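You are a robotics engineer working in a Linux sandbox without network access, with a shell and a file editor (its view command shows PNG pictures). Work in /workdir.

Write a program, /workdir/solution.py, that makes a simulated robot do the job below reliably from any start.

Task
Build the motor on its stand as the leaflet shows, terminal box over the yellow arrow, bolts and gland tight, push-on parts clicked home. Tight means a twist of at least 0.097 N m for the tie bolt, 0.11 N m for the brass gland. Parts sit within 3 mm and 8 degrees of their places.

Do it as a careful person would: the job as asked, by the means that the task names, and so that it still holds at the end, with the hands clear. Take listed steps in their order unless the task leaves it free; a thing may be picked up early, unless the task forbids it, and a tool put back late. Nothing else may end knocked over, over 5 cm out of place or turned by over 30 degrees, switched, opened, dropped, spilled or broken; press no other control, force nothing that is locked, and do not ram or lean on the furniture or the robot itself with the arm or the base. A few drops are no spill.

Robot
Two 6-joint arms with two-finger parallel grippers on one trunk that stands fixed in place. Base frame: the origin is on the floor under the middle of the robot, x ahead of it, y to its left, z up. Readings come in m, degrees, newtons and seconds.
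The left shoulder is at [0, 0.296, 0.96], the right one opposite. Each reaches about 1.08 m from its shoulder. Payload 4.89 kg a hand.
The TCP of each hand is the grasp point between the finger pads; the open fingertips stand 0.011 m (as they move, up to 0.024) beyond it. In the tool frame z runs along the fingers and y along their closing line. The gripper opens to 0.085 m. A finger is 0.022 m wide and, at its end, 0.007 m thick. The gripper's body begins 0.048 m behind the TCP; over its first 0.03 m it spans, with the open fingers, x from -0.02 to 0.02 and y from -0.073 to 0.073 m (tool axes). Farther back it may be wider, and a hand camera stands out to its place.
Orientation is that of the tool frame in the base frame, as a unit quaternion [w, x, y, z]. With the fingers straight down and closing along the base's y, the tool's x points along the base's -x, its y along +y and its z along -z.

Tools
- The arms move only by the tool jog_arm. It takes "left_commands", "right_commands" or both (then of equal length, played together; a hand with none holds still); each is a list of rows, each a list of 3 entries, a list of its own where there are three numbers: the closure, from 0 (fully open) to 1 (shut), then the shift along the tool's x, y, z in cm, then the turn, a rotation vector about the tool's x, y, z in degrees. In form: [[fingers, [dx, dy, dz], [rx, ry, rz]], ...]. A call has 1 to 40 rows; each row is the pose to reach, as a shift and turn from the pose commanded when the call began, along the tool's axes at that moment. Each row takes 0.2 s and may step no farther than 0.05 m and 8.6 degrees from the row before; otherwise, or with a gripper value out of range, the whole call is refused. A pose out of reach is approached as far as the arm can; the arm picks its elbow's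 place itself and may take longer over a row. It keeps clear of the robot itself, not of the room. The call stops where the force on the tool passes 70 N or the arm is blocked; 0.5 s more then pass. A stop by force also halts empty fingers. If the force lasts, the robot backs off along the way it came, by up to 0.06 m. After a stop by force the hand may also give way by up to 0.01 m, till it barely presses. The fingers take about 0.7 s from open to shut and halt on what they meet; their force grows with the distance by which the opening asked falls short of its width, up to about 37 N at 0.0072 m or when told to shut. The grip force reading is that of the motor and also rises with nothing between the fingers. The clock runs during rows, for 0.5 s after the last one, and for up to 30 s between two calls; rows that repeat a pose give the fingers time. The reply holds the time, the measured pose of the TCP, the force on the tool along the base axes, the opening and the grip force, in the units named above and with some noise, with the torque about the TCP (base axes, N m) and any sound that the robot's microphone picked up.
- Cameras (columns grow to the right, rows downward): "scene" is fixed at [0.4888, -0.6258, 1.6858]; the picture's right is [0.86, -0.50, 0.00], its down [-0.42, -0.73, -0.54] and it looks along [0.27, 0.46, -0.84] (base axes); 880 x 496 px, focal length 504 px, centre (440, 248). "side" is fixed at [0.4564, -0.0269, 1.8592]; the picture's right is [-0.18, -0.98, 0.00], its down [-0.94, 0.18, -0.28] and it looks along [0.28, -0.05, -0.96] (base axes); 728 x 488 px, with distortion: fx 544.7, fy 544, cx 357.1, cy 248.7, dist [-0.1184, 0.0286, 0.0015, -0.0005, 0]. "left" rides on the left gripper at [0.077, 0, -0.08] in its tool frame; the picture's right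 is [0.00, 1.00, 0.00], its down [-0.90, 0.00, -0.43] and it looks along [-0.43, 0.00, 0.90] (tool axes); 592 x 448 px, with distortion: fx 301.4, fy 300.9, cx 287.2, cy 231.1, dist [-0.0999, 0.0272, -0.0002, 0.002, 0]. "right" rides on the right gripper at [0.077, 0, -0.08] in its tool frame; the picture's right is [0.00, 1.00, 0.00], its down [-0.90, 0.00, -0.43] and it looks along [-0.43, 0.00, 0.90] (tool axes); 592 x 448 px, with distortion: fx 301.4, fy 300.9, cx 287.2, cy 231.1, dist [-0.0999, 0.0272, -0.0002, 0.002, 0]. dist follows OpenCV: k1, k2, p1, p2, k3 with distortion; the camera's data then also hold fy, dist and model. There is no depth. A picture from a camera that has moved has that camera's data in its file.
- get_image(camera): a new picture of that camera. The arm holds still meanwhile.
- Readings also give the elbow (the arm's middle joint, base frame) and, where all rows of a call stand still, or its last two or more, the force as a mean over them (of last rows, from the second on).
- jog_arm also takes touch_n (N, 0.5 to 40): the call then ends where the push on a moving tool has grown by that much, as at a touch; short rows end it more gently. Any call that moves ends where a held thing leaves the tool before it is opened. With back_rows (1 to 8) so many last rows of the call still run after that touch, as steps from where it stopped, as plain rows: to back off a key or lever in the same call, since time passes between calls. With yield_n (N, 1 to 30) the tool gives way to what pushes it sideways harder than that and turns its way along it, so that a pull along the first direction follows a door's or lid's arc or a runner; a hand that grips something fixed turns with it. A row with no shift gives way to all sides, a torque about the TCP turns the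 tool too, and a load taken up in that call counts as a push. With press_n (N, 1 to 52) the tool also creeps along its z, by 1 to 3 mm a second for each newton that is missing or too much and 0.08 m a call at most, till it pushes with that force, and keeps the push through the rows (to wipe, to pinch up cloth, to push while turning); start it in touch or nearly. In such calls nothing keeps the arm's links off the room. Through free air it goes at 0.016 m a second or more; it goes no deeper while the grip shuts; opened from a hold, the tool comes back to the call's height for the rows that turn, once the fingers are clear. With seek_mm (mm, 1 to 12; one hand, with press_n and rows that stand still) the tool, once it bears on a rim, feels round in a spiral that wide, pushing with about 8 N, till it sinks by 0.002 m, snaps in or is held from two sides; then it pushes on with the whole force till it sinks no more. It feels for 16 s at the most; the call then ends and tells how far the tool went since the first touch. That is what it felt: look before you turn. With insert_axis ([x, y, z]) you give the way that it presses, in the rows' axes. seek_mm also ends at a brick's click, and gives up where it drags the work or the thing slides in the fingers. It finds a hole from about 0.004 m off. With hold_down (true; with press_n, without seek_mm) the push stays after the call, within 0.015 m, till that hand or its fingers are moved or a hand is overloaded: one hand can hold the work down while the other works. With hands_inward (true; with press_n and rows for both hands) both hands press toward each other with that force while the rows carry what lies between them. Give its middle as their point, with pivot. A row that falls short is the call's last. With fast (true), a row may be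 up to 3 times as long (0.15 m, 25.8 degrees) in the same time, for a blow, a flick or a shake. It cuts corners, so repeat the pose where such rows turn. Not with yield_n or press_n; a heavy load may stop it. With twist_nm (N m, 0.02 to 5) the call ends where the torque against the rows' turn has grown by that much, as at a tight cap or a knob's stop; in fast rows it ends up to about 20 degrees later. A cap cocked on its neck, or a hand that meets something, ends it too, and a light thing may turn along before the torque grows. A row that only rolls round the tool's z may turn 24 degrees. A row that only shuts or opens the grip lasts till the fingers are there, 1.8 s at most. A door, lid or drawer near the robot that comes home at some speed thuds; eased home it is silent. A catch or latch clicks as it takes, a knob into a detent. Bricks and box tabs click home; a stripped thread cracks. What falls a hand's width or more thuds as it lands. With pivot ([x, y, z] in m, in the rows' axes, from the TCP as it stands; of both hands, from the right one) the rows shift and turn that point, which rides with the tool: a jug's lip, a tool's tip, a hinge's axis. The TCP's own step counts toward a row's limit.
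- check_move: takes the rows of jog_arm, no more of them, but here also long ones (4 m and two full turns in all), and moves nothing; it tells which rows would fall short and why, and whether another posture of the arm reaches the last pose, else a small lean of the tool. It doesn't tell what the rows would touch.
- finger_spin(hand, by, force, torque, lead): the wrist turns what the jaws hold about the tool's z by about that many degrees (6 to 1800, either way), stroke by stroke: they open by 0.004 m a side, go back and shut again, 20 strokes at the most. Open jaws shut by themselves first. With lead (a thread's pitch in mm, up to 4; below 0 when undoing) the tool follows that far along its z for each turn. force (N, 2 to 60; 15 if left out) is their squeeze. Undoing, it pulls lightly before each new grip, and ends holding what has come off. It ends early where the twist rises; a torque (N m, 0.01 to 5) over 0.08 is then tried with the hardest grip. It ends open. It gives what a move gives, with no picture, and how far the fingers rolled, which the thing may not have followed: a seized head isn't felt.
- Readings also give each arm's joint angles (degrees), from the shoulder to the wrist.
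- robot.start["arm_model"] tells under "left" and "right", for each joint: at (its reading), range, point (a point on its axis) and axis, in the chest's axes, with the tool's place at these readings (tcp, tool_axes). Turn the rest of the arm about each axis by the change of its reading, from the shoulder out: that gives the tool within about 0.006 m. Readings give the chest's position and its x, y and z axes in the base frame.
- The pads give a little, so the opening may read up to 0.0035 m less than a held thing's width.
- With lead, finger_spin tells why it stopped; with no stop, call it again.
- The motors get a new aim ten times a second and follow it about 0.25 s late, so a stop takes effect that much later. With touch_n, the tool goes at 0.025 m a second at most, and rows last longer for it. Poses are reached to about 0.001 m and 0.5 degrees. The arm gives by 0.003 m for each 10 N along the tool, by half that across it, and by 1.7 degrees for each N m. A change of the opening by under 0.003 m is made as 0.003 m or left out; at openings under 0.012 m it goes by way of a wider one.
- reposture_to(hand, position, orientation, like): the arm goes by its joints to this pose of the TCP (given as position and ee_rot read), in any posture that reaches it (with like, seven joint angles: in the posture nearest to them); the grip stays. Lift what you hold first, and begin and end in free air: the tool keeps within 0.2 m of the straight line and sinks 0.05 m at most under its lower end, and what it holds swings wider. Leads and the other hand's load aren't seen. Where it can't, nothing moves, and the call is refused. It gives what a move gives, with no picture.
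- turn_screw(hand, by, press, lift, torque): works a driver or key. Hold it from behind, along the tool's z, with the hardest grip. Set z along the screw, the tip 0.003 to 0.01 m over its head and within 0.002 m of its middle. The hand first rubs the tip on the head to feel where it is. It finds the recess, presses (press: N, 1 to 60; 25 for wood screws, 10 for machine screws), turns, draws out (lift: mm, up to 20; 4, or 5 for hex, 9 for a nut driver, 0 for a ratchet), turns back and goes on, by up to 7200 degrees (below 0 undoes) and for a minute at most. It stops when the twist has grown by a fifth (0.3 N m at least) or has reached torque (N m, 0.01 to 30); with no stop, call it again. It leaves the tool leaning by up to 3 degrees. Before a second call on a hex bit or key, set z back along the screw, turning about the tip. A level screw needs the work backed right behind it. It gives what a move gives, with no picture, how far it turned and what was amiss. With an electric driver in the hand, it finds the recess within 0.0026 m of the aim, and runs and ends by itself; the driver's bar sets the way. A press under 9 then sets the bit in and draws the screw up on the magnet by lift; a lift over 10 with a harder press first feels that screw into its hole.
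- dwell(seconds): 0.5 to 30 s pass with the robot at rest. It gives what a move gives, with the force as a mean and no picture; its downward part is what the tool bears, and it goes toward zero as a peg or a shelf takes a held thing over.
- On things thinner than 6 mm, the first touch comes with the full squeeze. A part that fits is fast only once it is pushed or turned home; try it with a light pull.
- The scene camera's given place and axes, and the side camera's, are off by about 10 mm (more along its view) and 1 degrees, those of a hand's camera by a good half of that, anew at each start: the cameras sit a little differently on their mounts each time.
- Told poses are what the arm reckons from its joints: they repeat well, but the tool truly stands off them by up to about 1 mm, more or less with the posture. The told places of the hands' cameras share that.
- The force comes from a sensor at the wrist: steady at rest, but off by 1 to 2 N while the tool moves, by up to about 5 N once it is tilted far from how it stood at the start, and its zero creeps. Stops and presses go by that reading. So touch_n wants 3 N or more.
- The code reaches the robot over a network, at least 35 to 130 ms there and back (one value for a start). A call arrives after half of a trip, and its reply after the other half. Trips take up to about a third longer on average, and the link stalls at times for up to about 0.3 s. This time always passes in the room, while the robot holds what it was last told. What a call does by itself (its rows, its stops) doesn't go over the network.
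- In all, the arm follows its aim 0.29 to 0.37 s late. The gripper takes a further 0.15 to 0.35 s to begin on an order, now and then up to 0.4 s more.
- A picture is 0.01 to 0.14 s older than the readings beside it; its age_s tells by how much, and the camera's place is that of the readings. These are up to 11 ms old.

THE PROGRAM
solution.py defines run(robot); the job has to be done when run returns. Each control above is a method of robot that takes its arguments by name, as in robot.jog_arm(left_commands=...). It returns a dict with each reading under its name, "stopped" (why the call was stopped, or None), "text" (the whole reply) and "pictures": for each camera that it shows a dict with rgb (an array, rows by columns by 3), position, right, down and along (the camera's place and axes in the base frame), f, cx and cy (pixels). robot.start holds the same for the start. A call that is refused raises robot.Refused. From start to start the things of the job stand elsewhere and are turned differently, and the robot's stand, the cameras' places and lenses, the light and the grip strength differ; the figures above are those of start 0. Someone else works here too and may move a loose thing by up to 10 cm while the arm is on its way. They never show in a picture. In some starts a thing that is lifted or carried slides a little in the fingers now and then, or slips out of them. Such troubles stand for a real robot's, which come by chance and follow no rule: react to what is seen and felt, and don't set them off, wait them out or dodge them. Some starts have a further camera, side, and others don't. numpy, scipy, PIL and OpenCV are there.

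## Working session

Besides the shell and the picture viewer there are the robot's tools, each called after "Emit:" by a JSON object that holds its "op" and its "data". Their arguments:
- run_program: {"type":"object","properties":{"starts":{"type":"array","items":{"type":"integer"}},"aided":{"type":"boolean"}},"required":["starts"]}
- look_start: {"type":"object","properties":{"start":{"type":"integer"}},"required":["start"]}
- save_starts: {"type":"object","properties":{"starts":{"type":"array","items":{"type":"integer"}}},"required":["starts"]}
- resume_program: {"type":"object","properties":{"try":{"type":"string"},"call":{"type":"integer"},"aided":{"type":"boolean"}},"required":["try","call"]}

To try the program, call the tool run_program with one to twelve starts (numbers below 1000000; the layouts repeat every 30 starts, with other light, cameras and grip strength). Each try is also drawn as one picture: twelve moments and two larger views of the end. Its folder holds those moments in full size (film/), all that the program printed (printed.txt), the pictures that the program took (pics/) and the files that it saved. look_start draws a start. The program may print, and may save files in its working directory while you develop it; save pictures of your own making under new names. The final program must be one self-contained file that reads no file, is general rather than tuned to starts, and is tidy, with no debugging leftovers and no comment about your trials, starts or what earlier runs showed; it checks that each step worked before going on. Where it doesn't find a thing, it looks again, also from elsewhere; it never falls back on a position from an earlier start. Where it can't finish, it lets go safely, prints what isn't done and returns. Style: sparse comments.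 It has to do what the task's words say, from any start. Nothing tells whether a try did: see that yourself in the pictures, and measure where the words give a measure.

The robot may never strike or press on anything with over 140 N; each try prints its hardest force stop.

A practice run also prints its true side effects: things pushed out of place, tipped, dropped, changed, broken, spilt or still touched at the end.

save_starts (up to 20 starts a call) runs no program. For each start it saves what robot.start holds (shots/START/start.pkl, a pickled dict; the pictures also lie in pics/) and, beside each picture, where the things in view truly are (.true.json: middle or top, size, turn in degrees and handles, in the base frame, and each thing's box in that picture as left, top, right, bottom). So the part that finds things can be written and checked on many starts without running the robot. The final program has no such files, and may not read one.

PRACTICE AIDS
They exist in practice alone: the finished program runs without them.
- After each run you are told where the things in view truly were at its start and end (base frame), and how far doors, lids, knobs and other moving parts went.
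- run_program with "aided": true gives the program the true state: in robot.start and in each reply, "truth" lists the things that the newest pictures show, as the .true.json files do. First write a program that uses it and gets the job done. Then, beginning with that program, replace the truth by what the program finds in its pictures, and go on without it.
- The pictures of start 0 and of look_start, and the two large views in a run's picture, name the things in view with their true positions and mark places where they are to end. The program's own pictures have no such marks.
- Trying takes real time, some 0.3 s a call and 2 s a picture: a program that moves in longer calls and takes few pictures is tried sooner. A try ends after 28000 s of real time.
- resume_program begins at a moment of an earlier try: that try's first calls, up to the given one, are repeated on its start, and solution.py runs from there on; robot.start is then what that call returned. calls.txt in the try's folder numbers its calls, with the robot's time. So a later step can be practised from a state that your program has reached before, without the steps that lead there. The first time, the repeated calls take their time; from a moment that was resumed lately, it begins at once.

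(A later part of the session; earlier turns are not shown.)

```bash
cd /workdir; cat src/30_vision.py src/35_calib.py
```

```text
# ---------------------------------------------------------------- the hand

MOUNT = frame((0.0769, 0, -0.08), turn(Y, -25.45) @ np.c_[Y, -X, Z])
SIDEWAYS = frame(rotation=np.c_[Y, Z, X])


def tip_depth(opening):
    """How far the fingertips stand beyond the TCP."""
    return (np.sqrt(57.15 ** 2 - (opening / MM / 2 - 4.9) ** 2) - 31.9) * MM


@functools.cache
def hand_solids(width):
    """Both fingers, opened to that many mm, and the body: outlines in the tool's (y, z), raised along its x."""
    y, z = width / 2, tip_depth(width * MM) / MM
    finger = [(rectangle(y, y + 7, z - 37, z), 11), (rectangle(y + 7, y + 12.5, z - 37, z - 6.5), 8),
              ([(y + 1, z - 37), (6, -72), (20, -76), (y + 14, z - 37)], 19),
              ([(y + 10, z - 37), (y / 4 + 46, 1.3 * z - 104), (y / 4 + 60, 1.3 * z - 102), (y + 30, z - 43)], 15)]
    fingers = []
    for corners, half in finger:
        corners = np.array(corners, float)
        fingers += [Prism(corners, -half, half, edges=''), Prism(corners[::-1] * (-1, 1), -half, half, edges='')]
    body = [Prism([(-42, -100), (42, -100), (42, -78), (22, -48), (-22, -48), (-42, -78)], -20, 20, edges=''),
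            Prism(rectangle(-34, 34, -190, -99), -38, 38, edges=''),
            Prism(rectangle(-16, 16, -122, -82), -58, -30, edges=''),
            Prism(rectangle(-17, 17, -118, -80), 62, 101, edges='')]
    return fingers, body


@functools.cache
def hand_points(width):
    """Points on the fingers' ends and on the rest of the hand, in the tool's frame."""
    fingers, body = hand_solids(width)
    return [carry(SIDEWAYS, Shape(solids, (), spacing).points).astype(np.float32)
            for solids, spacing in ((fingers[:4], 4.5 * MM), (fingers[4:] + body, 13 * MM))]


# ---------------------------------------------------------------- pictures

class View:
    """One picture of a hand's camera, placed by the tool's pose and the hand's present calibration."""

    def __init__(self, picture, hand):
        self.rgb, self.hand, self.opening = picture['rgb'], hand, hand.opening
        self.focal = np.array([picture['f'], picture.get('fy', picture['f'])])
        self.centre = np.array([picture['cx'], picture['cy']])
        self.dist = np.array(picture.get('dist', np.zeros(5)), float)
        axes = Rotation.from_matrix(np.c_[picture['right'], picture['down'], picture['along']]).as_matrix()
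        self.tool, self.odd = frame(hand.pose[:3, 3], axes @ MOUNT[:3, :3].T), None
        self.fingers = hand_solids(round(hand.opening / MM))[0]
        self.held = [(hand.load.shape, self.tool @ hand.grip)] if hand.load else []
        smooth = cv2.GaussianBlur(np.sqrt(self.rgb.astype(np.float32) + 6) * 20, (0, 0), 0.6)
        gx, gy = (cv2.Scharr(smooth, -1, *d, scale=1 / 32) for d in ((1, 0), (0, 1)))
        self.tensor = np.dstack([(gx * gx).mean(2), (gx * gy).mean(2), (gy * gy).mean(2)])

    @property
    def pose(self):
        return self.tool @ self.hand.mount

    def project(self, points):
        local = carry(inverse(self.pose), points)
        depth = np.maximum(local[..., 2], 1e-3)
        x, y = np.clip(local[..., 0] / depth, -3, 3), np.clip(local[..., 1] / depth, -3, 3)
        k1, k2, p1, p2, _ = self.dist
        r2 = x * x + y * y
        scale = 1 + r2 * (k1 + k2 * r2)
        bent = x * scale + 2 * p1 * x * y + p2 * (r2 + 2 * x * x), y * scale + p1 * (r2 + 2 * y * y) + 2 * p2 * x * y
        return np.stack(bent, -1) * self.focal + self.centre

    def directions(self, pixels):
        """Rays in the camera's own axes, with z = 1."""
        seen = ((np.asarray(pixels, float) - self.centre) / self.focal).reshape(-1, 1, 2)
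        flat = cv2.undistortPoints(seen, np.eye(3), self.dist).reshape(-1, 2)
        return np.c_[flat, np.ones(len(flat))]

    def on_level(self, pixels, z):
        rays, eye = self.directions(pixels) @ self.pose[:3, :3].T, self.pose[:3, 3]
        return eye + rays * ((z - eye[2]) / np.minimum(rays[:, 2], -1e-3))[:, None]

    def inside(self, pixels, margin=3):
        size = np.array(self.rgb.shape[1::-1])
        return ((pixels > margin) & (pixels < size - 1 - margin)).all(-1)

    def sees(self, points, others=()):
        """Which points are in the picture, hidden neither by the fingers nor by others: (shape, pose) each."""
        eye = self.pose[:3, 3]
        seen = self.inside(self.project(points))
        back = inverse(self.tool @ SIDEWAYS)
        for solid in self.fingers:
            seen &= ~solid.hides(carry(back, eye), carry(back, points))
        for shape, pose in [*others, *self.held]:
            way, offset = points - eye, carry(pose, shape.middle) - eye
            share = np.clip(way @ offset / (way * way).sum(1), 0, 1)
            near = seen & (norm(way * share[:, None] - offset) < shape.reach)
            if near.any():
                back = inverse(pose)
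                seen[near] = ~shape.hides(carry(back, eye), carry(back, points[near]))
        return seen

    def sample(self, image, pixels, mode=cv2.INTER_LINEAR):
        flat = pixels.astype(np.float32).reshape(-1, 2)
        padded = np.pad(flat, ((0, -len(flat) % 1024 + 1024), (0, 0))).reshape(-1, 1024, 2)
        values = cv2.remap(image, padded, None, mode)
        return values.reshape(-1, *image.shape[2:])[:len(flat)].reshape(*pixels.shape[:-1], *image.shape[2:])

    def edge_strength(self, pixels, normals):
        """Contrast across a line, less the contrast along it."""
        xx, xy, yy = np.moveaxis(self.sample(self.tensor, pixels), -1, 0)
        across = xx * normals[..., 0] ** 2 + 2 * xy * normals[..., 0] * normals[..., 1] + yy * normals[..., 1] ** 2
        along = xx + yy - across
        return np.maximum(np.sqrt(np.maximum(across, 0)) - 0.7 * np.sqrt(np.maximum(along, 0)), 0)


def edge_marks(shape, pose, view, others=()):
    """Visible edge points: place, pixel, normal in the picture, pixels per metre along that normal, weight."""
    eye = carry(inverse(pose), view.pose[:3, 3])
    marks = np.vstack(shape.edges(eye))
    marks = marks[~shape.hides(eye, marks[:, :3])]
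    marks = marks[view.sees(carry(pose, marks[:, :3]), others)]
    points = carry(pose, marks[:, :3])
    pixels = view.project(points)
    slopes = np.stack([view.project(points + 1e-4 * axis) - pixels for axis in (X, Y, Z)], -1) / 1e-4
    along = np.einsum('nij,nj->ni', slopes, marks[:, 3:] @ pose[:3, :3].T)
    normals = unit(along[:, ::-1] * (1, -1))
    return points, pixels, normals, np.einsum('nij,ni->nj', slopes, normals), np.minimum(norm(along) * MM, 2)


def fit(shape, pose, views, spread, others=(), search=True, axes=np.eye(3)):
    """Lays a shape's edges on the pictures. spread: how far the pose may be off along the axes (mm) and about them
    (degrees). Returns the pose, the share of edges met and their whole length in pixels."""
    spread = np.maximum(np.array(spread, float) * np.repeat([MM, np.pi / 180], 3), 1e-7)
    random, moved, met = np.random.default_rng(0), np.zeros(6), 0.0
    for scale in ((1, 0.4, 0.15) if search else ()) + (0, 0, 0):
        pivot = carry(pose, shape.middle)
        marks = [edge_marks(shape, pose, view, others) for view in views]
        points, _, _, slopes, weights = (np.concatenate(column) for column in zip(*marks))
        if weights.sum() < 8:
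            return pose, 0.0, 0.0
        rows = np.c_[slopes @ axes, np.cross(points - pivot, slopes) @ axes]
        span = int(np.clip(np.percentile(norm(rows * spread), 90) * scale * 1.5 + 3, 3, 45))
        offsets = np.arange(-span, span + 0.1, 0.5)
        strength = np.vstack([view.edge_strength(pixels[:, None] + offsets[:, None] * normals[:, None], normals[:, None])
                              for view, (_, pixels, normals, _, _) in zip(views, marks)])
        if scale:
            step = best_step(rows, strength, weights, spread * scale, random)
        else:
            step, met = settle_step(rows, strength, weights, offsets, spread, moved)
        pose, moved = nudged(pose, np.r_[axes @ step[:3], axes @ step[3:]], pivot), moved + step
    return pose, met, weights.sum()


def best_step(rows, strength, weights, spread, random):
    keep = slice(None, None, len(rows) // 400 + 1)
    rows, strength, weights = rows[keep], strength[keep], weights[keep]
    merit, size = strength / (strength + 6), strength.shape[1]
    blurs = {}

    def scores(steps, blur):
        if blur not in blurs:
            blurs[blur] = cv2.GaussianBlur(merit, (8 * blur + 1, 1), blur).ravel()
        index = np.clip((2 * steps @ rows.T + size / 2).astype(int), 0, size - 1)
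        return blurs[blur][index + size * np.arange(len(rows))] @ weights

    steps = np.vstack([np.zeros(6), random.uniform(-1, 1, (900, 6)) * spread])
    for width, blur in ((0.15, 1 + size // 30), (0.07, 1 + size // 60), (0.03, 1)):
        best = steps[np.argsort(-scores(steps, blur))[:12]]
        steps = np.vstack([best, np.repeat(best, 35, 0) + random.normal(size=(420, 6)) * width * spread])
    return steps[np.argmax(scores(steps, 1))]


def edge_peaks(strength, offsets):
    """Offset and height of the best edge near each mark."""
    inner = strength[:, 1:-1]
    peaks = (inner >= strength[:, :-2]) & (inner > strength[:, 2:])
    index = np.argmax(peaks * np.sqrt(inner) * np.exp(-offsets[1:-1] ** 2 / 6), 1)
    every = np.arange(len(index))
    a, b, c = (strength[every, index + k] for k in range(3))
    found = peaks[every, index]
    return (offsets[index + 1] + 0.25 * (a - c) / np.minimum(a - 2 * b + c, -1e-6)) * found, b * found


def settle_step(rows, strength, weights, offsets, spread, moved):
    errors, height = edge_peaks(strength, offsets)
    step = np.zeros(6)
    for _ in range(4):
        trust = weights * height / (height + 6) / (1 + ((errors - rows @ step) / 0.7) ** 2) * 0.2
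        step = np.linalg.solve((rows.T * trust) @ rows + np.diag(spread ** -2), (rows.T * trust) @ errors - moved / spread ** 2)
    return step, np.average((np.abs(errors - rows @ step) < 1.2) & (height > 2.5), weights=weights)



# ---------------------------------------------------------------- where a hand's camera truly sits

def matched_rays(views):
    """Pairs of rays to the same spot: both views' numbers and both rays."""
    sift, features, pairs = cv2.SIFT_create(contrastThreshold=0.012, enable_precise_upscale=True), [], []
    for view in views:
        keys, words = sift.detectAndCompute(cv2.cvtColor(view.rgb, cv2.COLOR_RGB2GRAY), None)
        pixels = np.array([key.pt for key in keys])
        features.append((pixels, view.directions(pixels), np.sqrt(words / words.sum(1, keepdims=True))))
    for (i, a), (j, b) in itertools.combinations(enumerate(features), 2):
        for best, second in cv2.BFMatcher().knnMatch(a[2], b[2], k=2):
            if best.distance < 0.8 * second.distance and norm(a[0][best.queryIdx] - b[0][best.trainIdx]) > 4:
                pairs.append((i, j, a[1][best.queryIdx], b[1][best.trainIdx]))
    return [np.array(column) for column in zip(*pairs)]


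def finger_edges(opening):
    """Points and tangents on the clear edges of both fingertips, in the tool's frame."""
    y, z = opening / MM / 2, tip_depth(opening) / MM
    ends = [((11, 1.43, -36), (11, 1.43, -6)), ((11, 6.6, -36), (11, 6.6, -6)), ((11, 2, -37.5), (11, 7, -37.5)),
            ((-11, 0.1, -34), (-11, 0.1, -5)), ((-7, 0.1, 0), (7, 0.1, 0)), ((10, 1, -2.15), (10, 7, -2.15))]
    edges = np.vstack([segment(np.add(a, (0, y, z)), np.add(b, (0, y, z))) for a, b in ends])
    return np.vstack([edges, edges * (1, -1, 1, 1, -1, 1)])


def calibrate(hand, views):
    """Sets hand.mount so that matched rays meet and the fingers lie where the pictures show them."""
    i, j, a, b = matched_rays(views)
    tools, edges = np.array([view.tool for view in views]), finger_edges(views[0].opening)
    spread = np.repeat([6 * MM, 0.012], 3)

    def place(step):
        hand.mount = MOUNT @ nudged(np.eye(4), step, np.zeros(3))

    def ray_gaps(step, keep):
        place(step)
        one, two = (tools @ hand.mount)[i[keep]], (tools @ hand.mount)[j[keep]]
        base = one[:, :3, 3] - two[:, :3, 3]
        ray, other = np.einsum('nij,nj->ni', one[:, :3, :3], a[keep]), np.einsum('nij,nj->ni', two[:, :3, :3], b[keep])
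        slopes = [np.einsum('nij,ni->nj', camera[:, :3, :2], np.cross(base, r)) for camera, r in ((one, other), (two, ray))]
        return views[0].focal[0] * (ray * np.cross(base, other)).sum(1) / norm(np.hstack(slopes))

    def fingers(step, along=0.0):
        place(step)
        return views[0].project(carry(views[0].tool, edges[:, :3] + along * edges[:, 3:]))

    def finger_strength(step, span):
        offsets, pixels = np.arange(-span, span + 0.1, 0.5), fingers(step)
        normals = unit((fingers(step, 1e-4) - pixels)[:, ::-1] * (1, -1))
        probes = pixels[:, None] + offsets[:, None] * normals[:, None]
        return pixels, normals, offsets, np.median([view.edge_strength(probes, normals[:, None]) for view in views], 0)

    def solve(gaps, step, scale):
        return least_squares(lambda s: np.r_[gaps(s), 0.3 * s / spread], step, loss='cauchy', f_scale=scale, x_scale=MM).x

    step = np.zeros(6)
    for gate, scale in ((15, 3), (5, 1), (2, 0.4)):
        keep = np.abs(ray_gaps(step, slice(None))) < gate
        step = solve(lambda s: ray_gaps(s, keep), step, scale)
    for reach, span in ((12, 60), (4, 20), (1, 6)):
        pixels, normals, _, strength = finger_strength(step, span)
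        rows = np.array([((fingers(step + 1e-4 * axis) - pixels) * normals).sum(1) / 1e-4 for axis in np.eye(6)]).T
        step += best_step(rows, strength, np.ones(len(rows)), np.repeat([reach * MM, 0], 3), np.random.default_rng(0))
    for _ in range(2):
        pixels, normals, offsets, strength = finger_strength(step, 3)
        errors, height = edge_peaks(strength, offsets)
        trust = 2 * height / (height + 6)
        step = solve(lambda s: np.r_[ray_gaps(s, keep), trust * (((fingers(s) - pixels) * normals).sum(1) - errors)], step, 0.4)
    place(step)
```

```bash
cd /workdir; cat src/50_find.py
```

```text
# ---------------------------------------------------------------- finding things

BENCH = 0.725
CELL = 2 * MM
CORNER = np.array([0.4, -0.8])
GRID = np.stack(np.meshgrid(np.arange(0.4, 1.3, CELL), np.arange(-0.8, 0.9, CELL), indexing='ij'), -1)
HIDDEN = 255


def cell_of(points, size=CELL, cells=GRID.shape[:2]):
    index = np.rint((points[..., :2] - CORNER) / size).astype(int)
    return np.clip(index[..., 0], 0, cells[0] - 1), np.clip(index[..., 1], 0, cells[1] - 1)


def disc(radius):
    return cv2.getStructuringElement(cv2.MORPH_ELLIPSE, (2 * round(radius) + 1,) * 2)


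def colour_table(views):
    """Log-likelihood of each paint for each colour code of one camera; its last column is that of the best paint."""
    rgb = np.vstack([view.rgb[::4, ::4].reshape(-1, 3) for view in views]).astype(float)
    bench = np.median(rgb[(rgb[:, 1] > 1.07 * rgb[:, 0]) & (rgb[:, 1] > 1.02 * rgb[:, 2])], 0) + 8

    def tones(rgb):
        red, green, blue = np.log((rgb + 8) / bench).T
        return np.c_[(red + green + blue) / 3, red - green, blue - green]

    seen, columns = tones(np.indices((64, 64, 64)).reshape(3, -1).T * 4 + 1.5), []
    for light, red, blue, *spread in PAINTS.values():
        shown = np.minimum(np.exp(np.array([[red, 0, blue]]) + light - (red + blue) / 3) * bench - 8, 255)
        columns.append(-4 * np.log1p((((seen - tones(shown)) / spread) ** 2).sum(1) / 5) - np.log(spread).sum())
    mirrored = np.max([columns[PAINT_NAMES.index(name)] for name in ('white', 'grey', 'dark', 'bench')], 0)
    columns[PAINT_NAMES.index('steel')] = np.maximum(columns[PAINT_NAMES.index('steel')], mirrored - 1)
    return np.array(columns + [np.max(columns, 0)], np.float32).T.copy()


def colour_codes(rgb):
    return (rgb // 4) @ np.array([4096, 64, 1])


def draw_ground(view, things, bench_outline=None):
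    """Notes in the view how unlike bare ground each pixel is (0 to 1; below 0 where a known thing hides the ground)."""
    ground = np.full(view.rgb.shape[:2], 0 if bench_outline is None else HIDDEN, np.uint8)
    eye, ahead = view.pose[:3, 3], view.pose[:3, 2]

    def fill(points, value):
        points = points[(points - eye) @ ahead > 0.01]
        if len(points) > 2:
            cv2.fillConvexPoly(ground, cv2.convexHull(np.rint(view.project(points)).astype(np.int32)), value)

    if bench_outline is not None:
        pixels = np.dstack(np.meshgrid(*(np.arange(0, size, 4) + 1.5 for size in ground.shape[::-1]))).reshape(-1, 2)
        on = bench_outline[cell_of(view.on_level(pixels, BENCH))].reshape(-(-ground.shape[0] // 4), -1)
        ground[cv2.resize(on.astype(np.uint8), ground.shape[::-1], interpolation=cv2.INTER_NEAREST) > 0] = 0
    solids = [(carry(pose, solid.hull), solid.paint) for shape, pose in things for solid in shape.solids]
    for hull, paint in sorted(solids, key=lambda solid: solid[0][:, 2].max()):
        fill(hull, PAINT_NAMES.index(paint) if paint in ('grey', 'iron') else HIDDEN)
    for solid in view.fingers:
        fill(carry(view.tool @ SIDEWAYS, solid.hull), HIDDEN)
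    known = (ground != HIDDEN) & (cv2.dilate(ground, disc(1)) == cv2.erode(ground, disc(1)))
    table, codes = view.hand.colours, colour_codes(view.rgb)
    texture = cv2.GaussianBlur(np.sqrt(view.tensor[..., 0] + view.tensor[..., 2]) * known, (0, 0), 1.5)
    odd = np.maximum((table[codes, -1] - table[codes, ground * known]) / 2.5, texture / 4 - 1)
    for paint in np.unique(ground[known & (ground > 0)]):
        light = np.log(view.rgb[ground == paint].mean(1) + 8)
        light -= np.median(light)
        odd[ground == paint] = np.max([odd[ground == paint], light / 0.12 - 1, -light / 0.3 - 1.5], 0)
    view.odd = np.where(known, np.clip(odd, 0, 1), -1).astype(np.float32)


def evidence(view, points, paints):
    """How much better those paints explain the picture at these points than the known ground does, and where that is seen."""
    pixels, table = view.project(points), view.hand.colours
    odd, codes = view.sample(view.odd, pixels, cv2.INTER_NEAREST), colour_codes(view.sample(view.rgb, pixels))
    seen = view.inside(pixels) & (odd >= 0)
    return np.clip((table[codes, paints] - table[codes, -1] + 2.5 * odd) / 2, -1, 1) * seen, seen


def survey_level(views, z, paint, stride=2):
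    """Mean evidence for a paint over the level z."""
    points = np.dstack([GRID[::stride, ::stride], np.full(GRID[::stride, ::stride].shape[:2], z)])
    total, count = np.zeros((2, *points.shape[:2]), np.float32)
    for view in views:
        near = norm(points[..., :2] - view.pose[:2, 3]) < 1.4 * (view.pose[2, 3] - BENCH)
        gain, seen = evidence(view, points[near], paint)
        total[near] += gain
        count[near] += seen
    return total / (count + 0.5)


def bench_map(views):
    """The bench top's outline, and what stands at its back: the leaflet and bins."""
    green, count = np.zeros((2, *GRID.shape[:2]), np.float32)
    points = np.dstack([GRID, np.full(GRID.shape[:2], BENCH)])
    for view in views:
        draw_ground(view, [])
        near = norm(GRID - view.pose[:2, 3]) < 0.65
        pixels = view.project(points[near])
        seen = view.inside(pixels) & (view.sample(view.odd, pixels, cv2.INTER_NEAREST) >= 0)
        fits = view.hand.colours[colour_codes(view.sample(view.rgb, pixels))]
        green[near] += seen & (fits[:, 0] == fits[:, -1])
        count[near] += seen
    bare = cv2.morphologyEx((green > 0.3 * count).astype(np.uint8), cv2.MORPH_OPEN, disc(3))
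    _, labels, stats, _ = cv2.connectedComponentsWithStats(bare)
    top = labels == 1 + np.argmax(stats[1:, cv2.CC_STAT_AREA])
    outline = cv2.fillConvexPoly(np.zeros_like(bare), cv2.convexHull(cv2.findNonZero(top.astype(np.uint8))), 1)
    covered = (outline & ~top).astype(np.uint8)
    covered[GRID[..., 0] > 1.2] |= 1 - outline[GRID[..., 0] > 1.2]
    _, labels = cv2.connectedComponents(cv2.morphologyEx(covered, cv2.MORPH_OPEN, disc(25)))
    backdrop = np.isin(labels, labels[(GRID[..., 0] > 1.2) & (labels > 0)]).astype(np.uint8)
    return outline > 0, cv2.dilate(backdrop, disc(11)) & covered > 0


def best_views(views, point, count):
    """The views that show the point nearest and most from above."""
    showing = [view for view in views if view.sees(point[None])[0] and view.inside(view.project(point), 8)]
    return sorted(showing, key=lambda view: norm((view.pose[:3, 3] - point) * (1.5, 1.5, 1)))[:count]


def colour_scores(shape, pose, shifts, views, limit=70):
    """Mean evidence over the shape's visible surface, for each shift of the pose."""
    total = np.zeros(len(shifts))
    for view in views:
        eye = carry(inverse(pose), view.pose[:3, 3])
        facing = (unit(eye - shape.points) * shape.normals).sum(1)
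        chosen = np.flatnonzero(facing > 0.15)
        chosen = chosen[::len(chosen) // limit + 1]
        chosen = chosen[~shape.hides(eye, shape.points[chosen])]
        gain, _ = evidence(view, carry(pose, shape.points[chosen]) + shifts[:, None], shape.paints[chosen])
        total += gain @ facing[chosen] / (facing[chosen].sum() + 1e-9)
    return total / max(len(views), 1)


def clearance(shape, pose, support):
    """How far the shape is above the support; below 0 if it is sunk into it."""
    points = carry(pose, shape.points)
    least = np.min([support[cell_of(points + offset)] for offset in 3 * MM * np.array([X, -X, Y, -Y])], 0)
    return (points[:, 2] - least).min()


def lowered(shape, pose, support):
    return shifted(pose, -clearance(shape, pose, support) * Z)


def resting(shape, rotation, place, support):
    """The pose with its middle over the place."""
    return lowered(shape, frame((*(place[:2] - (rotation @ shape.middle)[:2]), BENCH), rotation), support)


def leans(kind, place, support):
    """Level and, if the place is by the edge of a plate, tipped over that edge."""
    ring = np.array([polar(0.8 * SHAPES[kind].reach, a) for a in range(0, 360, 15)])
    heights = support[cell_of(place + ring)]
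    if kind in LEVEL or np.ptp(heights) == 0:
        return [UP]
    return [UP, turn(np.cross(unit(np.r_[(heights - heights.mean()) @ ring, 0]), Z), 17)]


def rotations(kind):
    period = PERIODS.get(kind, 0)
    for rest in RESTS.get(kind, (UP,)):
        turns = (period if kind != 'gland' else 0) if abs(rest[2, 2]) > 0.9 else 360
        yield from (turn(Z, a) @ rest for a in range(0, max(turns, 1), 15))


def centre_of(kind, pose):
    return carry(pose, CORES[kind].hull.mean(0))


def likely_places(kind, views, allowed):
    """Peaks of the paint of the part's most telling solid, at its height in each way that the part may lie."""
    shape, core, places, chosen = SHAPES[kind], CORES[kind], [], []
    radius, bore = np.median(np.ptp(core.hull, axis=0)) / 2, getattr(core, 'bore', 0) * (kind == 'stator')
    half = int(1.5 * radius / (2 * CELL)) + 2
    rho = norm(np.indices((2 * half + 1,) * 2).T - half) * 2 * CELL
    inner, outer = (rho <= radius) & (rho >= bore), rho > radius + 2 * CELL
    heights = {round((core.hull @ rest[2]).max() - (shape.points @ rest[2]).min(), 2) for rest in RESTS.get(kind, (UP,))}
    for height in heights:
        level = survey_level(views, BENCH + height, PAINT_NAMES.index(core.paint))
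        level = cv2.filter2D(level, -1, inner / inner.sum()) - 0.6 * cv2.filter2D(np.maximum(level, 0), -1, outer / outer.sum())
        level[~allowed[::2, ::2]] = -9
        peaks = np.argwhere((level == cv2.dilate(level, disc(min(radius / (2 * CELL), 10)))) & (level > -0.5))
        places += [(level[i, j], GRID[2 * i, 2 * j]) for i, j in peaks]
    for _, place in sorted(places, key=first, reverse=True)[:60]:
        if all(norm(place - other) > 10 * MM for other in chosen):
            chosen.append(place)
    return chosen


def judged(shape, pose, views, spread, others, axes=UP):
    """Fits the pose. Returns its rating by edges and colours, the pose, and how much of its edges is seen."""
    pose, met, length = fit(shape, pose, views, spread, others, axes=axes)
    return met + 0.4 * colour_scores(shape, pose, np.zeros((1, 3)), views, 300)[0], pose, length


def likeliest(trials):
    """Of fits to the same views, the one that explains the most."""
    usual = np.mean([length for _, _, length in trials]) + 1
    return max(trials, key=lambda trial: (trial[0] - 0.75) * (1 + trial[2] / usual))[:2]


def screw_contrast(pose, views):
    """Above 0 where the pictures show the block's screws on its top, below 0 where they show that face plain."""
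    screws, gaps = (np.array([(x, y, 34) for x in xs for y in (-5, 5)]) * MM for xs in ((-10, 0, 10), (-5, 5)))
    total = 0
    for view in views:
        way = view.pose[:3, 3] - carry(pose, screws.mean(0))
        area = unit(way) @ pose[:3, 2] / norm(way) ** 2
        if area > 2 and view.sees(carry(pose, screws)).mean() > 0.6:
            tones = [np.log(view.sample(view.rgb, view.project(carry(pose, spots))) + 8.0).mean(0) for spots in (screws, gaps)]
            total += area * np.clip((tones[0] - tones[1]) @ (-1, 1, 0) / 0.04 - 1, -1, 1)
    return total


def screws_on_top(pose, views, others):
    """The block fits its outline in four ways; this is the one that agrees with its screws."""
    shape = SHAPES['block']
    ways = [swung(pose, pose[:3, 1], a, carry(pose, shape.middle)) for a in QUARTERS]
    ways = [fit(shape, way, views[:4], (1, 1, 1, 2, 2, 2), others, False)[0] for way in ways]
    return max(ways, key=lambda way: screw_contrast(way, views) - (way[2, 2] < -0.7))


def explain(kind, guesses, views, others, support, slide):
    """The best fit from the guesses (likeliest first) and from its quarter turns, with its rating."""
    shape, free = SHAPES[kind], np.array((slide, slide, 5, 14, 14, 15))
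    usual = free * (1, 1, 0, 0, 0, 1) if kind in LEVEL else free

    def trial(pose, spread, doubt=0.0):
        rating, pose, length = judged(shape, pose, views[:4], spread, others)
        return rating - doubt - np.interp(clearance(shape, pose, support) / MM, (-20, -3, 3, 12), (0.5, 0, 0, 0.1)), pose, length

    trials = [trial(pose, usual) for pose in guesses[:3]]
    if max(trials, key=first)[0] < 0.45:
        return 0, None
    trials += [trial(pose, usual) for pose in guesses[3:9]]
    pose = likeliest(trials)[1]
    if kind in LEVEL:
        trials.append(trial(pose, free / 2, 0.08))
    else:
        turns = [swung(pose, axis, a, centre_of(kind, pose)) for axis in pose[:3, :3].T for a in QUARTERS[1:]]
        trials += [trial(lowered(shape, way, support), free, 0.03) for way in turns]
    pose = likeliest(trials)[1]
    rating, pose = likeliest(trials + [trial(pose, share * usual) for share in (0.3, 0.6, 1.2)])
    return rating, screws_on_top(pose, views, others) if kind == 'block' else pose


def tidied(kind, pose, support):
    """The pose set level and down on the support, where it nearly is."""
    shape = SHAPES[kind]
    if kind in RINGS and pose[2, 2] < 0:
        pose = swung(pose, pose[:3, 0], 180, centre_of(kind, pose))
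    up, facet = pose[2, :3], {60: 60, 180: 90}.get(PERIODS.get(kind), 1e-6)
    flat = np.sign(up[2]) * Z if abs(up[2]) > 0.7 else np.r_[polar(1, heading(up) - wrapped(heading(up) - 90, facet)), 0]
    hard_to_see = kind in (*RINGS, 'gland') and np.ptp(support[cell_of(carry(pose, shape.points))]) == 0
    if angle(up, flat) < (12 if hard_to_see else 4.5):
        pose = swung(pose, np.cross(pose[:3, :3] @ flat, Z), angle(up, flat), centre_of(kind, pose))
    return lowered(shape, pose, support) if abs(clearance(shape, pose, support)) < 3.5 * MM else pose


def find(kind, views, others, allowed, support):
    """The best pose of that kind of thing in the views, with its rating."""
    shape, best = SHAPES[kind], (0, None)
    steps = np.linspace(-1, 1, 7) * max(0.25 * shape.reach, 9 * MM)
    shifts = np.array([(x, y, 0) for x in steps for y in steps])
    for place in likely_places(kind, views, allowed)[:14]:
        near, guesses, kept = best_views(views, np.r_[place, BENCH + 0.02], 8), [], []
        for lean, rotation in itertools.product(leans(kind, place, support), rotations(kind)) if near else ():
            middle = place + (rotation @ (shape.middle - CORES[kind].hull.mean(0)))[:2]
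            pose = resting(shape, lean @ rotation, middle, support)
            scores = colour_scores(shape, pose, shifts, near[:4])
            guesses.append((scores.max(), shifted(pose, shifts[scores.argmax()])))
        for score, pose in sorted(guesses, key=first, reverse=True):
            if score > -0.2 and all(apart(pose, other)[1] > 16 for other in kept):
                kept.append(pose)
        if kept:
            best = max(best, explain(kind, kept, near, others, support, max(steps[1] - steps[0], 6 * MM) / MM), key=first)
        if best[0] > 0.8:
            break
    return best


def held_pose(kind, view, others):
    """The pose of the part between the fingers, with its rating. It may have slid, or swung about the closing line."""
    (shape, pose), view.held = view.held[0], []
    draw_ground(view, [])
    closing, pads = view.tool[:3, 1], carry(view.tool, (tip_depth(view.opening) - 5 * MM) * Z)
    across = unit(np.cross(closing, Z))
    axes = np.c_[across, closing, np.cross(across, closing)]

    def trial(pose, spread, doubt):
        rating, pose, length = judged(shape, pose, [view], spread, others, axes)
        return rating - doubt, pose, length

    trials = [trial(pose, (0.7, 0.5, 0.7, 1, 2, 1), 0), trial(shifted(pose, -4 * MM * Z), (0.5, 0.5, 8, 1.5, 7, 2), 0.06)]
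    trials += [trial(swung(shifted(pose, -3 * MM * Z), closing, a, pads), (6, 0.5, 7, 1, 12, 2), 0.2)
               for a in (-80, -60, -40, -20, 20, 40, 60, 80)]
    if kind == 'gland':
        trials.append(trial(swung(pose, closing, 180, centre_of(kind, pose)), (2, 0.5, 2, 1, 3, 1), 0.05))
    note('held', *[f'{t[0]:.2f}' for t in trials])
    rating, pose = likeliest(trials)
    view.held = [(shape, pose)]
    return rating, pose


def pose_on_axis(kind, pose, height, views, others):
    """The best fit of a part at that pose, or stuck up to that much above it, with its rating."""
    shape, yaw = SHAPES[kind], 30 if PERIODS.get(kind) == 60 else 2 * (kind in PERIODS)
    for view in views:
        draw_ground(view, [])
    trials = [judged(shape, pose, views, (1.5, 1.5, 2, 1.5, 1.5, yaw), others)]
    for rise in np.arange(-4 * MM, height + 8 * MM, 8 * MM):
        rating, stuck, length = judged(shape, shifted(pose, rise * Z), views, (4, 4, 5, 12, 12, yaw), others)
        trials.append((rating - 0.08, stuck, length))
    note('axis', *[f'{t[0]:.2f}' for t in trials])
    return likeliest(trials)
```

```bash
cd /workdir; cat src/60_plan.py src/70_cell.py
```

```text
# ---------------------------------------------------------------- room for the hand

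FINE = 1 * MM
MARGINS = (1, 3, 6, 10)
TIP_COSTS, BODY_COSTS = (np.inf, 4, 1.2, 0.3), (np.inf, 30, 3, 0.6)
STEEPEST = 53


class Thing:
    def __init__(self, name, pose, lost=False):
        self.name, self.kind, self.pose, self.lost = name, name.split()[-1], pose, lost
        self.shape, self.seen_by, self.loose = SHAPES[self.kind], None, name not in ('tray', 'stand')

    @property
    def middle(self):
        return carry(self.pose, self.shape.middle)


class Relief:
    """The height of all that stands on the bench, widened by each of the margins."""

    def __init__(self, ground, things):
        heights = ground.copy()
        for shape, pose in things:
            points = carry(pose, shape.dense).astype(np.float32)
            np.maximum.at(heights, cell_of(points, FINE, heights.shape), points[:, 2])
        self.bare, self.levels = heights, []
        for margin, grow in zip(MARGINS, np.diff(MARGINS, prepend=0)):
            heights = cv2.dilate(heights, disc(grow))
            self.levels.append(heights + (0.6 + 0.25 * margin) * MM)
        self.coarse = cv2.dilate(heights[::10, ::10], disc(1))
        self.far = cv2.dilate(self.coarse, disc(5))

    def crowding(self, tools, opening):
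        """For each tool pose, a cost that grows as the hand comes nearer to anything."""
        total, tools = np.zeros(len(tools)), tools.astype(np.float32)
        for points, costs in zip(hand_points(round(opening / MM)), (TIP_COSTS, BODY_COSTS)):
            world = points @ tools[:, :3, :3].transpose(0, 2, 1) + tools[:, None, :3, 3]
            owner, index = np.nonzero(world[..., 2] < self.coarse[cell_of(world, 10 * FINE, self.coarse.shape)] + 4 * MM)
            world, cost = world[owner, index], np.zeros(len(tools))
            for level, value in zip(self.levels[::-1], costs[::-1]):
                hit = world[:, 2] < level[cell_of(world, FINE, level.shape)]
                owner, world = owner[hit], world[hit]
                cost[owner] = value
            total += cost
        return total

    def depth(self, points, wide=False):
        """How far the lowest of the points lies under the heights round it."""
        level = self.far if wide else self.coarse
        return (level[cell_of(points, 10 * FINE, level.shape)] - points[..., 2]).max(-1)


# ---------------------------------------------------------------- grasps

def handles(kind):
    """Places for the pads (mm): point, closing line, width, how far the fingertips pass the point, cost."""
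    def across(width, *spots, lines=(90,), cost=0):
        return [((0, 0, z), (*polar(1, a), 0), width, bite, cost + extra) for z, bite, extra in spots for a in lines]

    def endwise(height, *bites):
        return [((0, 0, height / 2), (0, 0, sign), height, bite, 1 + (5 - bite) / 1.5) for sign in (-1, 1) for bite in bites]

    return {
        'flange': across(42, (15, 4, 0), (16, 2.5, 2), lines=range(0, 90, 15)),
        'bearing': across(32, (7, 4, 0), (7.5, 2.5, 1)),
        'stator': [((*polar(radius, a), z), (*polar(sign, a), 0), width + slack, 6, cost + extra + abs(wrapped(a + 90)) / 45)
                   for radius, width, angles, cost in ((36.5, 33.5, QUARTERS, 0), (31.4, 23.7, range(45, 360, 90), 2))
                   for a in angles for sign in (-1, 1) for z, slack, extra in ((57, 0, 0), (62, 2.5, 6))],
        'rotor': across(11.5, (150, 12, 0)) + across(44, (80, 10, 2), (86, 6, 3)),
        'washer': across(30, (2.5, 2.5, 0), (2.5, 0.8, 2)),
        'shield': across(42, (20, 5, 0), (21, 3, 2), lines=range(0, 90, 15)),
        'bolt': across(13, (92, 6, 0), (94, 3, 2), lines=(30,)) + across(15, (92, 4, 8), lines=(0,)),
        'capacitor': across(30, (46, 8, 0), (50, 4, 1), (30, 8, 1)),
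        'block': across(22, (29, 3, 1), (24, 5, 0), (17, 6, 0), (7, 4, 1)) + endwise(34, 5, -4)
        + across(32, (29, 3, 1), (24, 5, 0), (17, 6, 0), lines=(0,), cost=0.3),
        'gland': across(20, (15, 4, 0), (17, 2, 1), lines=(30,)) + across(23, (15, 4, 2), (17, 2, 3), lines=(0,))
        + endwise(31, 3, -1.5),
        'lid': across(36, (19, 2, 2), (16, 3, 1), (11, 5, 0), (6, 3, 1), (3, 2, 2)) + endwise(22, 5)
        + [((0, y, z), X, 44, bite, cost + abs(y) / 8) for y in (-9, 0, 9)
           for z, bite, cost in ((19, 2, 2), (16, 3, 1), (11, 5, 0), (4, 2, 2))],
        'seal': across(22, (5, 3.5, 0), (5.5, 2, 1)),
        'fan': across(24, (21, 5, 0), (23, 3, 1)),
        'collar': across(18.6, (5, 3.5, 0), (5.5, 2, 1)),
        'cowl': across(33.2, (80, 6, 0), (82, 4, 1)),
    }[kind]


GAPS = ((8 * MM, 0), (4 * MM, 1.5), (2 * MM, 5))


@functools.cache
def grasps(kind):
    """Tool poses in the part's frame, with the width, the gap to leave on each side and a cost for each."""
    shape, rows = SHAPES[kind], []
    leans = (8, 15, 22, 30, 37) + (() if kind in LEVEL else (45, 52, 60, 75, 90, 105, 120, 135, 150, 165))
    slides = (0, -7, 7) if kind in ('gland', 'block') else (0,)
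    for (point, line, width, bite, cost), slide in itertools.product(handles(kind), slides):
        for lean in (0, 180) + leans + tuple(-a for a in leans):
            along = turn(line, lean) @ (X if abs(line[2]) else -Z)
            tip = (point + bite * along + slide * np.cross(line, along)) * MM
            tool = frame(tip - tip_depth(width * MM) * along, np.c_[np.cross(line, along), line, along])
            for gap, extra in GAPS:
                near = [shape.distance(carry(tool, points)).min()
                        for opening in (width + 2, width + 2 * gap / MM) for points in hand_points(round(opening))]
                if min(near[::2]) > 0.4 * MM and min(near[1::2]) > 4 * MM:
                    rows.append((tool, width * MM, gap, cost + extra + abs(slide) / 2))
    return [np.array(column) for column in zip(*rows)]


def alike(kind, pose):
    """The poses that cannot be told from this one."""
    period = PERIODS.get(kind, 0)
    if not period and abs(pose[2, 2]) < 0.99:
        pose = pose @ frame(rotation=turn(Z, heading(pose[2, :2])))
    return np.array([pose @ frame(rotation=turn(Z, a)) for a in range(0, 360, period or 15)])


class Stop:
    """A pose of a part, with the cheapest way for each hand to hold it there by each grasp.
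    With a guide, the part goes into or over that thing for the last `depth` of its way down.
    With skews, wide open fingers may also come that many degrees askew and turn the part as they shut."""

    def __init__(self, kind, pose, relief, hands, cost=0, guide=None, depth=0, holds=None, skews=()):
        self.cost, self.guide, self.depth, square = cost, guide, depth, alike(kind, pose)
        self.poses = np.vstack([square] + [alike(kind, swung(pose, Z, a, centre_of(kind, pose))) for a in skews])
        self.holds, self.widths, self.gaps, extra = holds or grasps(kind)
        tools = self.poses[:, None] @ self.holds
        lean, tilt = angle(tools[..., :3, 2], -Z), np.abs(90 - angle(tools[..., :3, 1], Z))
        own = np.where((lean < STEEPEST) & (tilt < 35), (lean / 16) ** 2 + (tilt / 10) ** 2 + extra, np.inf)
        own[len(square):] += np.where(self.gaps == GAPS[0][0], 12, np.inf)
        if kind == 'rotor' and pose[2, 2] < 0.9:
            own[:, self.widths < 0.02] = np.inf  # a lying rotor would swing down from a grip on its shaft
        body = carry(pose, SHAPES[kind].points)
        rise = max(relief.depth(body), 0) + 20 * MM
        costs, possible = np.full((len(hands), *own.shape), np.inf), np.isfinite(own)
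        for hand, strain in zip(hands, costs):
            strain[possible] = hand.strain(tools[possible], relief, rise)
        possible = np.isfinite(costs.min(0))
        for width, gap in set(zip(self.widths, self.gaps)):
            chosen = possible & (self.widths == width) & (self.gaps == gap)
            own[chosen] += np.maximum(*(relief.crowding(tools[chosen], opening) for opening in (width, width + 2 * gap)))
        costs += own
        # Grasps that differ in the gap alone are the same hold, so each takes the best gap of its kin.
        kin = np.unique(self.holds.round(6), axis=0, return_inverse=True)[1].ravel()
        self.choices = [[min((costs[h, k, g], k, g) for g in np.flatnonzero(kin == hold) for k in [costs[h, :, g].argmin()])
                         for hold in range(kin.max() + 1)] for h in range(len(hands))]
        self.costs = np.array(self.choices)[..., 0]

    def way(self, hand, hold):
        """The part's pose, the tool's pose, the width and the gap."""
        _, k, g = self.choices[hand][hold]
        return self.poses[k], self.poses[k] @ self.holds[g], self.widths[g], self.gaps[g]


def first_move(start, goals, rests):
    """The cheapest chain of carries from start to one of the goals: its cost, and its first hand, hold and stop."""
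    stops = goals + rests
    onward = np.array([stop.cost if stop in goals else np.inf for stop in stops])
    costs, extra = np.array([stop.costs for stop in stops]), np.array([stop.cost for stop in stops])
    for _ in range(3):
        cheapest = (costs + onward[:, None, None]).min(0)
        onward = np.minimum(onward, (costs + cheapest).min((1, 2)) + extra)
    total = costs + onward[:, None, None] + start.costs
    index, hand, hold = np.unravel_index(total.argmin(), total.shape)
    return total.min(), hand, hold, stops[index]


# ---------------------------------------------------------------- what is where on the bench

# Each hand's viewpoints (x, y, yaw, pitch): a first round, and a second one for what the first has missed.
ROUNDS = (((0.8, 0.54, -70, 0), (0.78, 0.4, 0, 0), (0.76, 0.12, -10, 0), (0.8, 0.02, 70, 0), (0.9, 0.12, 135, 12), (0.93, 0.4, 160, 15)),
          ((0.88, 0.58, 60, 8), (0.9, 0.28, 0, 10), (0.86, 0, -30, 10), (0.62, 0, -20, 0), (0.62, 0.26, 20, 0), (0.64, 0.55, 0, 0)))
FREE_STANDING = ('flange', 'cowl', 'stator', 'shield', 'fan', 'block', 'lid', 'gland', 'capacitor', 'rotor')
BOLTS = ('first bolt', 'second bolt', 'third bolt', 'fourth bolt')
# The least rating of a fit, and that for a bolt in a hole, of which little shows.
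SURE, FAINT = 0.65, 0.38


class Bench:
    def __init__(self, robot):
        self.hands = [Hand(robot, name) for name in ('left', 'right')]
        self.things = {}
        self.ground = np.full(2 * np.array(GRID.shape[:2]), BENCH + 0.19, np.float32)
        self.support = np.full(GRID.shape[:2], BENCH)
        self.outline = None

    def known(self, *without):
        left_out = (*without, *(hand.load for hand in self.hands))
        return [thing for thing in self.things.values() if thing not in left_out and not thing.lost]

    def scenery(self, *without):
        return [(thing.shape, thing.pose) for thing in self.known(*without)]

    def relief(self, *without):
        return Relief(self.ground, self.scenery(*without))

    def park(self, hand):
        aside = frame((0.45, 0.62 * hand.side, 1.03), DOWN)
        if apart(hand.pose, aside)[0] > 0.02:
            hand.travel(aside, self.relief())

    def travel(self, hand, goal, opening=None, land=True):
        """Moves one hand, with the other one out of the way."""
        self.park(self.hands[hand is self.hands[0]])
        hand.travel(goal, self.relief(), opening, land)

    def look_at(self, hand, point, rotation, distance, slant, opening=None):
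        """A picture of the point from that distance, along a line slanted that many degrees from the tool's z."""
        eye = point - distance * rotation @ turn(Y, -slant) @ Z
        self.travel(hand, hand.within_reach(frame(eye - rotation @ hand.mount[:3, 3], rotation)), opening, land=False)
        return hand.look()

    def overview(self, viewpoints):
        views = []
        for hand in self.hands:
            for x, y, yaw, pitch in viewpoints:
                goal = frame((x, y * hand.side, 1.03), turn(Y, -pitch) @ turn(Z, yaw * hand.side) @ DOWN)
                self.travel(hand, goal, WIDE, land=False)
                views.append(hand.look())
        return views

    def survey(self):
        views = self.overview(ROUNDS[0])
        for hand in self.hands:
            own = [view for view in views if view.hand is hand]
            calibrate(hand, own)
            hand.colours = colour_table(own)
        outline, backdrop = bench_map(views)
        self.outline = outline & ~backdrop
        for name in ('tray', 'stand'):
            self.things[name] = thing = Thing(name, np.eye(4), lost=True)
            if not self.search(thing, views, self.outline):
                views += self.overview(ROUNDS[1])
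                if not self.search(thing, views, self.outline):
                    raise Trouble(f'the {name} is not to be found')
            inside = carry(inverse(thing.pose), np.dstack([GRID, self.support + 5 * MM]))
            self.support[thing.shape.solids[0].distance(inside) < 0] = BENCH + 10 * MM
        tray = self.things['tray'].pose
        for name, at in PEGS.items():
            self.things[name] = Thing(name, tray @ frame(np.r_[at, 22] * MM))
        for name, at in zip(BOLTS, RACK):
            self.things[name] = Thing(name, tray @ frame(np.r_[at, 10] * MM))
        for name in FREE_STANDING:
            self.things[name] = Thing(name, self.things['stand'].pose, lost=True)
        if not self.search_lost(views, self.outline):
            self.search_lost(views + self.overview(ROUNDS[1]), self.outline)
        slope = cv2.distanceTransform(backdrop.astype(np.uint8), cv2.DIST_L2, 3) * CELL * 2
        self.ground = (BENCH + backdrop * np.minimum(0.05 + slope, 0.29)).astype(np.float32).repeat(2, 0).repeat(2, 1)

    def search(self, thing, views, allowed):
        others = self.scenery(thing)
        for view in views:
            draw_ground(view, others, self.outline)
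        rating, pose = find(thing.kind, views, others, allowed, self.support)
        note('search', thing, pose, rating, views=views)
        if rating > SURE:
            thing.pose, thing.lost, thing.seen_by = tidied(thing.kind, pose, self.support), False, None
        return not thing.lost

    def search_lost(self, views, allowed):
        return all([self.search(thing, views, allowed) for thing in self.things.values() if thing.lost])

    def confirm(self, thing, views):
        """Fits a loose thing near where it was. Returns whether it is still there."""
        others = self.scenery(thing)
        for view in views:
            draw_ground(view, others, self.outline)
        if in_hole := thing.kind == 'bolt' and thing.pose[2, 2] > 0.95:
            rating, pose = likeliest([judged(thing.shape, thing.pose, views, (s, s, s, s, s, 30), others) for s in (1, 2, 4)])
        else:
            rating, pose = explain(thing.kind, [thing.pose], views, others, self.support, 5)
        note('confirm', thing, pose, rating, views=views)
        thing.lost = rating < (FAINT if in_hole else SURE)
        if not thing.lost:
            # Heights are known better than they are seen.
            drop = (centre_of(thing.kind, pose) - centre_of(thing.kind, thing.pose))[2]
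            pose = tidied(thing.kind, shifted(pose, -drop * Z * (abs(drop) < 3.5 * MM)), self.support)
            thing.pose = fit(thing.shape, pose, views, (2, 2, 0, 0, 0, 2), others)[0]
            note('tidied', thing, thing.pose)
        return not thing.lost

    def inspect(self, thing, hand, tool, opening):
        """Looks at a loose thing from near by, before that hand takes it."""
        point = np.r_[thing.middle[:2], max(tool[2, 3], thing.middle[2] + 0.02)]
        views = [self.look_at(hand, point, tool[:3, :3], distance, slant, opening) for distance, slant in ((0.19, 3), (0.17, 31))]
        while self.confirm(thing, views):
            if thing.kind != 'block' or screw_contrast(thing.pose, views) > 0 or thing.pose[2, 2] < -0.7 or len(views) > 4:
                thing.seen_by = hand.name
                return
            views.append(self.look_at(hand, point, turn(Z, heading(thing.pose[:3, 2]) + 180) @ DOWN, 0.185, 36))

    def recover(self, thing):
        """Finds a thing that has fallen or was moved: round its last place, and then all over the bench."""
        place = np.r_[thing.middle[:2], BENCH]
        hand = min(self.hands, key=lambda hand: norm(hand.shoulder - place))
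        views = [self.look_at(hand, place, turn(Y, -pitch) @ turn(Z, yaw) @ DOWN, 0.335, 15, WIDE)
                 for yaw, pitch in ((-120, 10), (0, 0), (120, 10))]
        for other in self.known():
            if other.loose and norm(other.middle[:2] - place[:2]) < 0.1:
                self.confirm(other, views)
        self.search_lost(views, self.outline & (norm(GRID - place[:2]) < 0.2))
        for viewpoints in ROUNDS:
            if any(other.lost for other in self.things.values()):
                views += self.overview(viewpoints)
                self.search_lost(views, self.outline)
        if thing.lost:
            raise Trouble(f'the {thing.name} is not to be found')
```

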